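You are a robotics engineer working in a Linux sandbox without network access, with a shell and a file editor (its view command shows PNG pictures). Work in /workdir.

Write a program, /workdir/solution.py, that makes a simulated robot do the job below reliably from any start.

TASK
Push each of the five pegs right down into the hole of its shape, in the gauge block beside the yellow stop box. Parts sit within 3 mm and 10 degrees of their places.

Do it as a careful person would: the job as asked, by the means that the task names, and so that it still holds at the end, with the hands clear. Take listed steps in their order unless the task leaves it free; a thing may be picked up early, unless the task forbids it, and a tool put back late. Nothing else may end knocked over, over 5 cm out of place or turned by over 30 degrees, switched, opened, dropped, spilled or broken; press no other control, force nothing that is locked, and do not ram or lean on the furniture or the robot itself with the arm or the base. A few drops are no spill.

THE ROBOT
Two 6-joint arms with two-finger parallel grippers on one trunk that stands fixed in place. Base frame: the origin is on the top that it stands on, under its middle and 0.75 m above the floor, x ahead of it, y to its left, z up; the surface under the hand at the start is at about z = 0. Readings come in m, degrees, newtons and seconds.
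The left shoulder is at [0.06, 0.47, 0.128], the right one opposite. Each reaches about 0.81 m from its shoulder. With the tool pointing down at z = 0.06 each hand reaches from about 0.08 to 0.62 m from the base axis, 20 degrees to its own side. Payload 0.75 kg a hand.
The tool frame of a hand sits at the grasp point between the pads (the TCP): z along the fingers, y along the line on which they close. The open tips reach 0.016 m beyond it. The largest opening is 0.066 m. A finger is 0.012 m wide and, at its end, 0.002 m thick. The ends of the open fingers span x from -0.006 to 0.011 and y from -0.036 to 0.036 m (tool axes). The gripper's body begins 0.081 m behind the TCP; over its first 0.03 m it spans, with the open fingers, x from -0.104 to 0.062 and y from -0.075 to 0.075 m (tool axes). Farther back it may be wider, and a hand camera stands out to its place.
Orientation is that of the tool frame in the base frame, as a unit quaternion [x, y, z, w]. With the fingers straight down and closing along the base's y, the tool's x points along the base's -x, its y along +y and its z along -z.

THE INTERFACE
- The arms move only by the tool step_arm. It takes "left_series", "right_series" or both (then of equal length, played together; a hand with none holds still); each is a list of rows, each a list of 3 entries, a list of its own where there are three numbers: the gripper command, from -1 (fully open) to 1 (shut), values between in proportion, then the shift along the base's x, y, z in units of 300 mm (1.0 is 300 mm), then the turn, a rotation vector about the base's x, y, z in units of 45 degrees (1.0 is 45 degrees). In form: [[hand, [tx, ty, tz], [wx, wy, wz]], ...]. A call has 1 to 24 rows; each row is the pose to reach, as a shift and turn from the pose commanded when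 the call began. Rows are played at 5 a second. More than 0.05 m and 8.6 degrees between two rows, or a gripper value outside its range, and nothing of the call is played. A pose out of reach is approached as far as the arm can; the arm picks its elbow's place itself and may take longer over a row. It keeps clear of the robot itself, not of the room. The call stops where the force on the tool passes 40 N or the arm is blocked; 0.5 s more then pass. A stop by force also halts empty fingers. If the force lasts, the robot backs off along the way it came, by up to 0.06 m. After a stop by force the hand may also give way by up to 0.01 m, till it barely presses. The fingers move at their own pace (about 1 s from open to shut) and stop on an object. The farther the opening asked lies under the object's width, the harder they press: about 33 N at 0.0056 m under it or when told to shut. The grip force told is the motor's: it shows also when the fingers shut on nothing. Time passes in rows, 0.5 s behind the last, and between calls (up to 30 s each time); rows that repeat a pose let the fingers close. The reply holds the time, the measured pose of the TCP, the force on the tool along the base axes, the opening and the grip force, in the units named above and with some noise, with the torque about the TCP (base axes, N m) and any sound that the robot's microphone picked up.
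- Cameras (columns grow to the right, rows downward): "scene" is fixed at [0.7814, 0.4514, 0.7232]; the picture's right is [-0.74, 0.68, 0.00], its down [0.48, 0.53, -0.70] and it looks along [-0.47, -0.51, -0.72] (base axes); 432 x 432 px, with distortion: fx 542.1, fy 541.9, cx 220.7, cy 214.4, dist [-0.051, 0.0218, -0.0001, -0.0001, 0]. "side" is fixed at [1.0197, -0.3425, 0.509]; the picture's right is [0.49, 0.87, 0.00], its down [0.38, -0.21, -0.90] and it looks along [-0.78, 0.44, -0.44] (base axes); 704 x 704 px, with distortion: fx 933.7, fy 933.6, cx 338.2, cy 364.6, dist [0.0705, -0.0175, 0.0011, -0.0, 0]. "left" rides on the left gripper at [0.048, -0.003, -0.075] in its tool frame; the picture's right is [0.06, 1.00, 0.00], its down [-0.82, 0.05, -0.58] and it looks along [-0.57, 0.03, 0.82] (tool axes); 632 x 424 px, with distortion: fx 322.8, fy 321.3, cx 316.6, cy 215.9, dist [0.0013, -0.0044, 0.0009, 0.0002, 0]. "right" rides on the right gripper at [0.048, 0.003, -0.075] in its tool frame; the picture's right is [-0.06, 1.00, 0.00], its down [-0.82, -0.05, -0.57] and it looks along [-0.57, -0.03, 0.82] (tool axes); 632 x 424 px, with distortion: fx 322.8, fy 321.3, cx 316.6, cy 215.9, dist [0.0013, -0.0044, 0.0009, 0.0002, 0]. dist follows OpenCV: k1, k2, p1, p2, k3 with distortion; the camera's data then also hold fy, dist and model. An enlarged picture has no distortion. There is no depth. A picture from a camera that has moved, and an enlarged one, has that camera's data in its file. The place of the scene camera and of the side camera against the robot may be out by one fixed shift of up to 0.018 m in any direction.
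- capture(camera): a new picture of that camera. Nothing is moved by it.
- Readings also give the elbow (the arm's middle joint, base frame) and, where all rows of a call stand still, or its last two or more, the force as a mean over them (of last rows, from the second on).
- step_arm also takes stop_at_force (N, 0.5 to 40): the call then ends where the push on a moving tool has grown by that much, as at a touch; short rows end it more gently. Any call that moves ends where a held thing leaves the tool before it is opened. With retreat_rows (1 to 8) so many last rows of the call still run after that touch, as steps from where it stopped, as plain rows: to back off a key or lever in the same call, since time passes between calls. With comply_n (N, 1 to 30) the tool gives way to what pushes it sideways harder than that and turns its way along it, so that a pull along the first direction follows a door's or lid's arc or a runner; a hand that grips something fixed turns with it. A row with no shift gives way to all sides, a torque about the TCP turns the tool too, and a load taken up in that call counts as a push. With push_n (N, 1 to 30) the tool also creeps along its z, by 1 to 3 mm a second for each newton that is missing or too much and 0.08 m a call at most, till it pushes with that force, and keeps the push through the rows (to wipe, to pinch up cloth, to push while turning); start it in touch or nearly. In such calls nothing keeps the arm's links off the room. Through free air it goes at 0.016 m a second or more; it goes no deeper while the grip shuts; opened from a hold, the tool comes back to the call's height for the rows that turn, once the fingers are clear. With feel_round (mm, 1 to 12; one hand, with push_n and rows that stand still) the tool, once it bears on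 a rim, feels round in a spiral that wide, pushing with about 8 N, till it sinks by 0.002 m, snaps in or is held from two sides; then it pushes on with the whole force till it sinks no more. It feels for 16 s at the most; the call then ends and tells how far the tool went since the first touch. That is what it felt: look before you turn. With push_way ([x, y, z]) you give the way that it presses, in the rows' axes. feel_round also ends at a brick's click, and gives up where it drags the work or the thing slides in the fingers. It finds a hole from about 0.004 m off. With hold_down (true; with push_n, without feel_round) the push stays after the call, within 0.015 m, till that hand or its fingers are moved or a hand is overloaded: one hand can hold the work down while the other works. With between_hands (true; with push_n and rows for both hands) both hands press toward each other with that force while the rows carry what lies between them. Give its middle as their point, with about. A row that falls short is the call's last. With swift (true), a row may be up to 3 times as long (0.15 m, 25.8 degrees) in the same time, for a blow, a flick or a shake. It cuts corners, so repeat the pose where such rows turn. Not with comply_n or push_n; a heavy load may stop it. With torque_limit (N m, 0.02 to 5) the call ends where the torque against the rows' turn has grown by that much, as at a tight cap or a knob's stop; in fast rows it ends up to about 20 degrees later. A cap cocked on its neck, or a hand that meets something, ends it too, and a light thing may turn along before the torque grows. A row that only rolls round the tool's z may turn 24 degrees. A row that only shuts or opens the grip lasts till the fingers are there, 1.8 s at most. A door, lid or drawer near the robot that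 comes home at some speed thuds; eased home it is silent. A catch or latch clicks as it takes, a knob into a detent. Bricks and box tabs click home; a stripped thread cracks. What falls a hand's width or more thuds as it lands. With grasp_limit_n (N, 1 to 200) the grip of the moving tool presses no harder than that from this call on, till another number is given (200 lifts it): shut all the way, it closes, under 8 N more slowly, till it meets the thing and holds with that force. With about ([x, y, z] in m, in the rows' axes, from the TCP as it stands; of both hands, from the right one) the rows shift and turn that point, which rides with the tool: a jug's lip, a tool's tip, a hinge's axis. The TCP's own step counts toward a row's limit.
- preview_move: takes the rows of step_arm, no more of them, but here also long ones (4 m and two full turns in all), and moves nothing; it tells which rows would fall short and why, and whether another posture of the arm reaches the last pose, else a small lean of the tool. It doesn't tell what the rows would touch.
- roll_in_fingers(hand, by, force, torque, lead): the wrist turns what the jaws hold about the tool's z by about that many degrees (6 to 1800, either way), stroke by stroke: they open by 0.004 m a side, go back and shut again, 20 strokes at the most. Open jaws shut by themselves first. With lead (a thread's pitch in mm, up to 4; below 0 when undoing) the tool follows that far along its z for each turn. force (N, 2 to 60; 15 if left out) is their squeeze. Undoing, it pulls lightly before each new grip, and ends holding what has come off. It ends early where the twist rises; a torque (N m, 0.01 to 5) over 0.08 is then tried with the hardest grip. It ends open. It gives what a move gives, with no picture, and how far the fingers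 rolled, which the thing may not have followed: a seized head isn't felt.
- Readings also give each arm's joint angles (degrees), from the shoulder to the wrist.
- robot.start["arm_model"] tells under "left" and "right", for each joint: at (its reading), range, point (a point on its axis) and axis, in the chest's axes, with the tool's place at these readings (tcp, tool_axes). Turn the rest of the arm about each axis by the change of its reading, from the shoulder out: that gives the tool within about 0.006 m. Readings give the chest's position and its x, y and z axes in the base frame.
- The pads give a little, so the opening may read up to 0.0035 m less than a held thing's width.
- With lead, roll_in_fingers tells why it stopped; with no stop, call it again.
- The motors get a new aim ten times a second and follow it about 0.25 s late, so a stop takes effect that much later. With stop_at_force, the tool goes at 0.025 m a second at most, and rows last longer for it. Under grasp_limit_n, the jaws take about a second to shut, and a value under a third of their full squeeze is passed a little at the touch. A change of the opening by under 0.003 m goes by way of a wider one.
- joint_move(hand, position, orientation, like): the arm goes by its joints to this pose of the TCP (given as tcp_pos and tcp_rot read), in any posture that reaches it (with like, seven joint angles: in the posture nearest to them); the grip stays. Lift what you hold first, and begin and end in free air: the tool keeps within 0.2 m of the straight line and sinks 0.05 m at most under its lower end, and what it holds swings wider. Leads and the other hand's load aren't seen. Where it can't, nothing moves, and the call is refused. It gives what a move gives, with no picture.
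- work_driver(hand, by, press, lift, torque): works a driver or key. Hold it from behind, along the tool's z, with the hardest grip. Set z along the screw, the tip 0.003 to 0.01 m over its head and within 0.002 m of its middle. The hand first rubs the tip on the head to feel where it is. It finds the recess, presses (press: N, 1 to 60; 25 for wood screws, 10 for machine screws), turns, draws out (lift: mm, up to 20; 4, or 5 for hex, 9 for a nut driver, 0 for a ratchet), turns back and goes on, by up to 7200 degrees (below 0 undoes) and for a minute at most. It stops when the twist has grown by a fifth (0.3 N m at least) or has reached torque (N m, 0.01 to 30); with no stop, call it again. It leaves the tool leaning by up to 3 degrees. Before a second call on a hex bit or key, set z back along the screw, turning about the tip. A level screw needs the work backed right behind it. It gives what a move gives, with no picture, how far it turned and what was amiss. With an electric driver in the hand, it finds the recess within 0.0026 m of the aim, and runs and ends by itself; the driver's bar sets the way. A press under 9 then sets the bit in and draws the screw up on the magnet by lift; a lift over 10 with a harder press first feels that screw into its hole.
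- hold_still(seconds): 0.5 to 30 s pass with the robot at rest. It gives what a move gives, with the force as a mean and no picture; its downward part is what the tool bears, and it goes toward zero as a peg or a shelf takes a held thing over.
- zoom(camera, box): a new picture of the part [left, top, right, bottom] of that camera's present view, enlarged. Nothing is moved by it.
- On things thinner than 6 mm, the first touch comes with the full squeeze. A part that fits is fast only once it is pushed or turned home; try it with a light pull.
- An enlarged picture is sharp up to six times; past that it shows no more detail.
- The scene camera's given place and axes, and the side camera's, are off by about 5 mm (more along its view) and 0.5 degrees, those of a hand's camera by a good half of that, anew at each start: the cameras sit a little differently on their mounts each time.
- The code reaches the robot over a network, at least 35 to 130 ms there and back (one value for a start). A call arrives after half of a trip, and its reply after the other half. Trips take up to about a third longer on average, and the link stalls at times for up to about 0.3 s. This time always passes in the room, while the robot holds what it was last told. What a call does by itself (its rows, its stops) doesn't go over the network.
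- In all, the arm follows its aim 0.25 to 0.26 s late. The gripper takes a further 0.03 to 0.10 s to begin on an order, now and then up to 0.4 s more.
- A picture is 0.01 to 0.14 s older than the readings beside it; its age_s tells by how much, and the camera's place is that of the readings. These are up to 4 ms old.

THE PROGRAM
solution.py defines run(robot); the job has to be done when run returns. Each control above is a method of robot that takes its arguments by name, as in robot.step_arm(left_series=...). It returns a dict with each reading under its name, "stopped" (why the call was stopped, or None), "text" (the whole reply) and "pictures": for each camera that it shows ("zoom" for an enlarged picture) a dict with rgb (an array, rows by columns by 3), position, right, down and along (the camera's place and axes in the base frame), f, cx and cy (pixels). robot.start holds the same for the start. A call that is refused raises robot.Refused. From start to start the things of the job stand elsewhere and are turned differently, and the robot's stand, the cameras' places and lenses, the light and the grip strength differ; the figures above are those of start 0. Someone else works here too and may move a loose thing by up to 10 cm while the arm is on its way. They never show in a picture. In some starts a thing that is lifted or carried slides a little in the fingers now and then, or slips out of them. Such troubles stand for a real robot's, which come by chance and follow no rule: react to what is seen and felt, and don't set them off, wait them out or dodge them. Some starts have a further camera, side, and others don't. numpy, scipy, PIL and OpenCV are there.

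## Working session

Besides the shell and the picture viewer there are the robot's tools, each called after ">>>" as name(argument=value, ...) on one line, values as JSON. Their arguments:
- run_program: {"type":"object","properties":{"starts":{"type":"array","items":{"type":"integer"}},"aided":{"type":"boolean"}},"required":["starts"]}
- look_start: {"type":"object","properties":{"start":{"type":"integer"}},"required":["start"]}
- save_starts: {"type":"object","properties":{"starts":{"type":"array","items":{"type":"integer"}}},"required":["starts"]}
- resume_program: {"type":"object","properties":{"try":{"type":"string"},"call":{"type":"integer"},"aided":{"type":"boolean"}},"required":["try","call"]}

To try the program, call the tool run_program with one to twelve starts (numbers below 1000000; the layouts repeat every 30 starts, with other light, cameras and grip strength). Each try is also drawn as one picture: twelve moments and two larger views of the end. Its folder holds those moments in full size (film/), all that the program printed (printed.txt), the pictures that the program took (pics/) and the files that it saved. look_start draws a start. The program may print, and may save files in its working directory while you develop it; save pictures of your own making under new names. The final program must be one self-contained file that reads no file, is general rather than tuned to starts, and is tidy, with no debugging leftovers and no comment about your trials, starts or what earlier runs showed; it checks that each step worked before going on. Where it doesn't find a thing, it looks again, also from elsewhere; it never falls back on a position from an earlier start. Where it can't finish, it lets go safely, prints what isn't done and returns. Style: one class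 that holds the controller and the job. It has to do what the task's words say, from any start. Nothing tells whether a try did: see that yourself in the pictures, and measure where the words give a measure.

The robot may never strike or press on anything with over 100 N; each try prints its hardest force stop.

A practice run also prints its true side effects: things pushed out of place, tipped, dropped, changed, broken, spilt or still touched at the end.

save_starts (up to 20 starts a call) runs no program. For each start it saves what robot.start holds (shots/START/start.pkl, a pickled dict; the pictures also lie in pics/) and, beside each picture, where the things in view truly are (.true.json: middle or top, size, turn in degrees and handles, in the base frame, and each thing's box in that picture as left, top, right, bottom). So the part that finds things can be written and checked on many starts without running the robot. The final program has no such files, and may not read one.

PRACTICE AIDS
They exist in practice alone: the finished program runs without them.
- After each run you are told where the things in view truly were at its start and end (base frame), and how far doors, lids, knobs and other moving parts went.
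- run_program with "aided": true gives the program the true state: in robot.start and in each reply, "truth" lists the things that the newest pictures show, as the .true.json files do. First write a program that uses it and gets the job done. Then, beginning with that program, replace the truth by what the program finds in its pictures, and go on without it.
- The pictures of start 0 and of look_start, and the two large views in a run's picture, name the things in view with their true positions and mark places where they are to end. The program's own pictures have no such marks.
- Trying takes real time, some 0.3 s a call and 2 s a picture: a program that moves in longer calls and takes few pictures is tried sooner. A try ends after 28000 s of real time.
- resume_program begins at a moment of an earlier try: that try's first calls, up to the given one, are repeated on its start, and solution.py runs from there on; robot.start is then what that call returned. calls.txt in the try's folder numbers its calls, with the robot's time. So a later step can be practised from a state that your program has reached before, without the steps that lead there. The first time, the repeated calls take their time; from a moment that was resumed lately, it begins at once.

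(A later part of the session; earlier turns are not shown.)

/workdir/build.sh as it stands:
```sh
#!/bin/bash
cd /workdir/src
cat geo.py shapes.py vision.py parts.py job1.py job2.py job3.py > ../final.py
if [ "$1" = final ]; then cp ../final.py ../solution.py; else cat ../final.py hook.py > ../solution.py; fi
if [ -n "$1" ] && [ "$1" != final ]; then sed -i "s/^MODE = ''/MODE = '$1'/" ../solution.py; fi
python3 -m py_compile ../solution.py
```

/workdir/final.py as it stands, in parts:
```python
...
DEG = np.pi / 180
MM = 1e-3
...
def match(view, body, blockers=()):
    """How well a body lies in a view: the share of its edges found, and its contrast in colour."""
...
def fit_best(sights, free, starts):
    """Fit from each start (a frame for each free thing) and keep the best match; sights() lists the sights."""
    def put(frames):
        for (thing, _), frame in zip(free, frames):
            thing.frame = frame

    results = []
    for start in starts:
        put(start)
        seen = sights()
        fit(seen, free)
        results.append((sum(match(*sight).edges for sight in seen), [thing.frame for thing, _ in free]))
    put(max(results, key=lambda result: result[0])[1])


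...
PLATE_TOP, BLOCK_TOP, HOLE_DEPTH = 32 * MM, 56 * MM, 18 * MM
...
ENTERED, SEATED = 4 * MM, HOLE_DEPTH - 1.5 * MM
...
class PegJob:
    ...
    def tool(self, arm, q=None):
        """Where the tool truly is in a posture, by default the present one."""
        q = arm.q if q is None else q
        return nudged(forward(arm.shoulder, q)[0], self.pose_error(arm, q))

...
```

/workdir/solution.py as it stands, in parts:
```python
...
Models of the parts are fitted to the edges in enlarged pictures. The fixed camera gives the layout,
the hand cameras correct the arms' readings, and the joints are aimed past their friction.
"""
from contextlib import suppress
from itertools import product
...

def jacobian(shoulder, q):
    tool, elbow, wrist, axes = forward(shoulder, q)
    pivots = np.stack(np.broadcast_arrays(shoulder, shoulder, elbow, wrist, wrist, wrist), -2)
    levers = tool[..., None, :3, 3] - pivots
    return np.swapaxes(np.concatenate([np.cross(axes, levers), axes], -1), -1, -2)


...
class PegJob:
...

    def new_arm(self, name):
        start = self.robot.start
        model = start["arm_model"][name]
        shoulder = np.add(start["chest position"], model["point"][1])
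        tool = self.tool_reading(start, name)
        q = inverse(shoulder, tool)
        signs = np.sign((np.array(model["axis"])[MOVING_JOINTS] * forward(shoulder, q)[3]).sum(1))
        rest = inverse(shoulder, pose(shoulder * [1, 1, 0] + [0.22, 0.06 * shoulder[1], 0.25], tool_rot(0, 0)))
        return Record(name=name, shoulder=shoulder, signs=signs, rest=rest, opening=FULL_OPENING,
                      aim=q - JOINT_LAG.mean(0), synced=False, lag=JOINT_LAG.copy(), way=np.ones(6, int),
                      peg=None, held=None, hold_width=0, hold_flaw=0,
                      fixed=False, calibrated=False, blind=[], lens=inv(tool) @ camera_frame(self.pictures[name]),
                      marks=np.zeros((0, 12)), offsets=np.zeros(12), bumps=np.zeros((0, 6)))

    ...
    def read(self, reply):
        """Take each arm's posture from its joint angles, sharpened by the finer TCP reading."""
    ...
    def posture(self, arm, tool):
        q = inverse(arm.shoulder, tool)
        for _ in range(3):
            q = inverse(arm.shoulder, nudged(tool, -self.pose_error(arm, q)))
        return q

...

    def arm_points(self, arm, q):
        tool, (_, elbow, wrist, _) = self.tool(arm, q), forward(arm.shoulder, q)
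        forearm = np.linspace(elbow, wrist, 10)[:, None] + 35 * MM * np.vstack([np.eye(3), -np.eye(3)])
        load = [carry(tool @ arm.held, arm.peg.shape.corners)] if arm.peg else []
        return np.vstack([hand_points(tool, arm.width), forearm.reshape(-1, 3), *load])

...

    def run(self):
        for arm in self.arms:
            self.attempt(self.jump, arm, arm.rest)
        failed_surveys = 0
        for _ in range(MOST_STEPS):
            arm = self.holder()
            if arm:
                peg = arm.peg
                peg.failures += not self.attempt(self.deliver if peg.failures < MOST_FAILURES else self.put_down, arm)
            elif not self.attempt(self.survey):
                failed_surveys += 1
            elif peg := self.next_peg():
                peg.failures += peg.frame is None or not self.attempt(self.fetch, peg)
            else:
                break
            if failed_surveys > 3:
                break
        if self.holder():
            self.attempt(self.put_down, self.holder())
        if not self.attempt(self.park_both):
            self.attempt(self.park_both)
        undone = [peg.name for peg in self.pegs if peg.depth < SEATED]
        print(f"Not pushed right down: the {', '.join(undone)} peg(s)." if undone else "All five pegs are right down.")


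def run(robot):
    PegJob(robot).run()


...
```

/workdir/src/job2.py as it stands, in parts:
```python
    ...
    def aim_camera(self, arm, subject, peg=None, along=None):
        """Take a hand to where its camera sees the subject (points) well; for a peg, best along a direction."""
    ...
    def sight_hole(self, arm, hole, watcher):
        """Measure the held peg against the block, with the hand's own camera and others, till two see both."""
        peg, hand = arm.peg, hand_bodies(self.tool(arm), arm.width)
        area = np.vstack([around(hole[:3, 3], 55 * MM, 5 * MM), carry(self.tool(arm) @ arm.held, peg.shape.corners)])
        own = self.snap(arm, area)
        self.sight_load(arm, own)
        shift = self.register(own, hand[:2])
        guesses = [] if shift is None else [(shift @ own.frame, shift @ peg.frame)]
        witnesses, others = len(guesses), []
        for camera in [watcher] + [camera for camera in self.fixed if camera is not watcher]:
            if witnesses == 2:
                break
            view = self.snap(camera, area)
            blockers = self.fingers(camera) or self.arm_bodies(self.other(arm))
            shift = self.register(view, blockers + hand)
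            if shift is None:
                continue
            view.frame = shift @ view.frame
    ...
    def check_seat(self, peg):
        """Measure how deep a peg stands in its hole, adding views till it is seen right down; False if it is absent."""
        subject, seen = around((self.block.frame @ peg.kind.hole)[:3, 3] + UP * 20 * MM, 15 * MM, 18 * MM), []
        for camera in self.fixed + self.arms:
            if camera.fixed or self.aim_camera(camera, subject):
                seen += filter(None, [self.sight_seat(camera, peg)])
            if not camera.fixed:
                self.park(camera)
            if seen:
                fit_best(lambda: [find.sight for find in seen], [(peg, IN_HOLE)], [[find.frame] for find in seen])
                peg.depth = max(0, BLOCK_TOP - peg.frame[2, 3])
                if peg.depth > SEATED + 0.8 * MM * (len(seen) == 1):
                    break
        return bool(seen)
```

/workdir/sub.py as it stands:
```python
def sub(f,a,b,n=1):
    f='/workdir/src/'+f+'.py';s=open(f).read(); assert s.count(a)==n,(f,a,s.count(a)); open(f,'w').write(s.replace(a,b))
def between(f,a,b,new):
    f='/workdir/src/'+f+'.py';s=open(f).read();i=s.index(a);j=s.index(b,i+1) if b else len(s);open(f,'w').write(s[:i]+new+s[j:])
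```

```bash
cd /workdir && cat > e12.py <<'E'
from sub import *
sub('vision', '''        results.append((sum(match(*sight).edges for sight in seen), [thing.frame for thing, _ in free]))
''', '''        evidence = sum((found.edges - 0.5) * found.count ** 0.5 for found in (match(*sight) for sight in seen))
        results.append((evidence, [thing.frame for thing, _ in free]))
''')
sub('job2', '''        witnesses, others = len(guesses), []
''', '''        looks_down = self.tool(arm)[2, 2] < -np.cos(42 * DEG)
        witnesses, others = len(guesses) * looks_down, []
''')
sub('job2', '''        for camera in self.fixed + self.arms:
            if camera.fixed or self.aim_camera(camera, subject):
''', '''        known_down = peg.depth > SEATED + 0.5 * MM
        for camera in self.fixed + self.arms:
            if camera.fixed or self.aim_camera(camera, subject):
''')
sub('job2', "if peg.depth > SEATED + 0.8 * MM * (len(seen) == 1):", "if len(seen) > 1 and peg.depth > SEATED or known_down and abs(peg.depth - HOLE_DEPTH) < 1 * MM:")
E
python3 e12.py; ./build.sh; awk 'length>120' final.py; sed -n '/def check_seat/,$p' src/job2.py; d=runs/018_start1006; grep "TIP\|PLAN\|TROUB\|coax\|let_go" $d/dev.txt | sed -n '/TROUBLE 164/,/let_go/p' | cut -c1-100
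```

```text
    def check_seat(self, peg):
        """Measure how deep a peg stands in its hole, adding views till it is seen right down; False if it is absent."""
        subject, seen = around((self.block.frame @ peg.kind.hole)[:3, 3] + UP * 20 * MM, 15 * MM, 18 * MM), []
        known_down = peg.depth > SEATED + 0.5 * MM
        for camera in self.fixed + self.arms:
            if camera.fixed or self.aim_camera(camera, subject):
                seen += filter(None, [self.sight_seat(camera, peg)])
            if not camera.fixed:
                self.park(camera)
            if seen:
                fit_best(lambda: [find.sight for find in seen], [(peg, IN_HOLE)], [[find.frame] for find in seen])
                peg.depth = max(0, BLOCK_TOP - peg.frame[2, 3])
                if len(seen) > 1 and peg.depth > SEATED or known_down and abs(peg.depth - HOLE_DEPTH) < 1 * MM:
                    break
        return bool(seen)

 TROUBLE 164 the hole for the triangular peg is not seen
 PLAN triangular left direct cost 12.7 tilt 60 w 27 [693.  65.  44.] 0.0s
  TIP [-3.7 -0.8 67.3 -3.  -0.5 -0.4] held [-0.1 -0.2 -0.1 -0.1  0.6 -0.2]
  TIP [ 0.9 -0.6 -3.4  0.7 -0.5  1. ] held [-0.  -0.2 -0.1 -0.1 -0.1 -0.3]
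  TIP [-0.8 -0.8 21.4 -1.1  0.6 -0.3] held [-0.1 -0.1  0.  -0.1  0.5 -0.1]
  TIP [-0.  -0.5 -1.8 -0.2  0.2 -1.1] held [-0.1 -0.1 -0.2 -0.4  0.4 -0.1]
 > coax 195 365.5 left
  TIP [-0.1  0.2 -5.3  0.8  0.5  0.9] held [ 0.1 -0.2 -0.8 -1.9  1.1 -0.4]
  TIP [ -0.    0.3 -18.1   1.3   1.8   0.9] held [ 0.7 -0.3 -3.  -2.3  3.2 -0.8]
 > let_go 201 378.9 left
```

```bash
cd /workdir && ./build.sh final && python3 - <<'E'
import ast,re,collections
src=open('solution.py').read();t=ast.parse(src)
names=[]
for n in t.body:
    if isinstance(n,(ast.FunctionDef,ast.ClassDef)):names.append(n.name)
    if isinstance(n,ast.ClassDef):names+=[m.name for m in n.body if isinstance(m,ast.FunctionDef)]
    if isinstance(n,ast.Assign):
        names+=[x.id for tg in n.targets for x in ast.walk(tg) if isinstance(x,ast.Name)]
print('unused',[n for n in names if len(re.findall(r'\b'+n+r'\b',src))<2])
# unused locals / args
for f in ast.walk(t):
    if isinstance(f,ast.FunctionDef):
        st={x.id for x in ast.walk(f) if isinstance(x,ast.Name) and isinstance(x.ctx,ast.Store)}|{a.arg for a in f.args.args}
        ld={x.id for x in ast.walk(f) if isinstance(x,ast.Name) and isinstance(x.ctx,ast.Load)}
        u=st-ld-{'_','self'}
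        if u:print(f.name,u)
kw=collections.Counter(k.arg for c in ast.walk(t) if isinstance(c,ast.Call) and getattr(c.func,'id','')=='Record' for k in c.keywords if k.arg)
at={a.attr for a in ast.walk(t) if isinstance(a,ast.Attribute) and isinstance(a.ctx,ast.Load)}
print('fields never read',[k for k in kw if k not in at])
print(len(src.splitlines()),'lines; no docstring:',[f.name for f in ast.walk(t) if isinstance(f,ast.FunctionDef) and not ast.get_docstring(f) and len(f.body)>3])
E
grep -n "#" solution.py | grep -v "# ----"; grep -n "open(\|print(" solution.py; grep -c "" solution.py
```

```text
unused ['__init__']
fields never read []
1599 lines; no docstring: ['jacobian', '__init__', 'new_arm', 'arm_points', 'run']
115:# Joints: waist heading, upper arm from vertical, elbow bend, forearm roll, wrist bend, tool roll.
294:# A body is a Record with a frame and a shape; a view is a Record with a frame and a picture.
530:# The plate is found by its two near handles; its origin lies between them.
1561:            print(f"Trouble: {trouble}")
1595:        print(f"Not pushed right down: the {', '.join(undone)} peg(s)." if undone else "All five pegs are right down.")
1599
```

```bash
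cd /workdir && cat > e13.py <<'E'
from sub import *
sub('job3', '''    def run(self):
''', '''    def run(self):
        """Survey, fetch and deliver until a survey shows every peg right down or none is worth another try."""
''')
sub('job1', '''    def new_arm(self, name):
''', '''    def new_arm(self, name):
        """All that is known of an arm: its build, its friction, its camera's place and what it holds."""
''')
sub('job1', '''    def arm_points(self, arm, q):
''', '''    def arm_points(self, arm, q):
        """Points on the hand, the forearm and the load in a posture."""
''')
sub('geo', '''def jacobian(shoulder, q):
''', '''def jacobian(shoulder, q):
    """How the tool shifts and turns with each joint."""
''')
sub('geo', '''the hand cameras correct the arms' readings, and the joints are aimed past their friction.
''', '''the hand cameras correct the arms' readings, and the joints are aimed past their friction.
Each peg is gripped near its top, lined up over its hole under two or more cameras, pushed down and measured.
''')
E
python3 e13.py; ./build.sh final; awk 'length>120' solution.py; tail -5 solution.py; cp -r src src_v5; md5sum solution.py
```

```text
        print(f"Not pushed right down: the {', '.join(undone)} peg(s)." if undone else "All five pegs are right down.")


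def run(robot):
    PegJob(robot).run()
48836aee66d279bfc1df9f16bd1f5db8  solution.py
```

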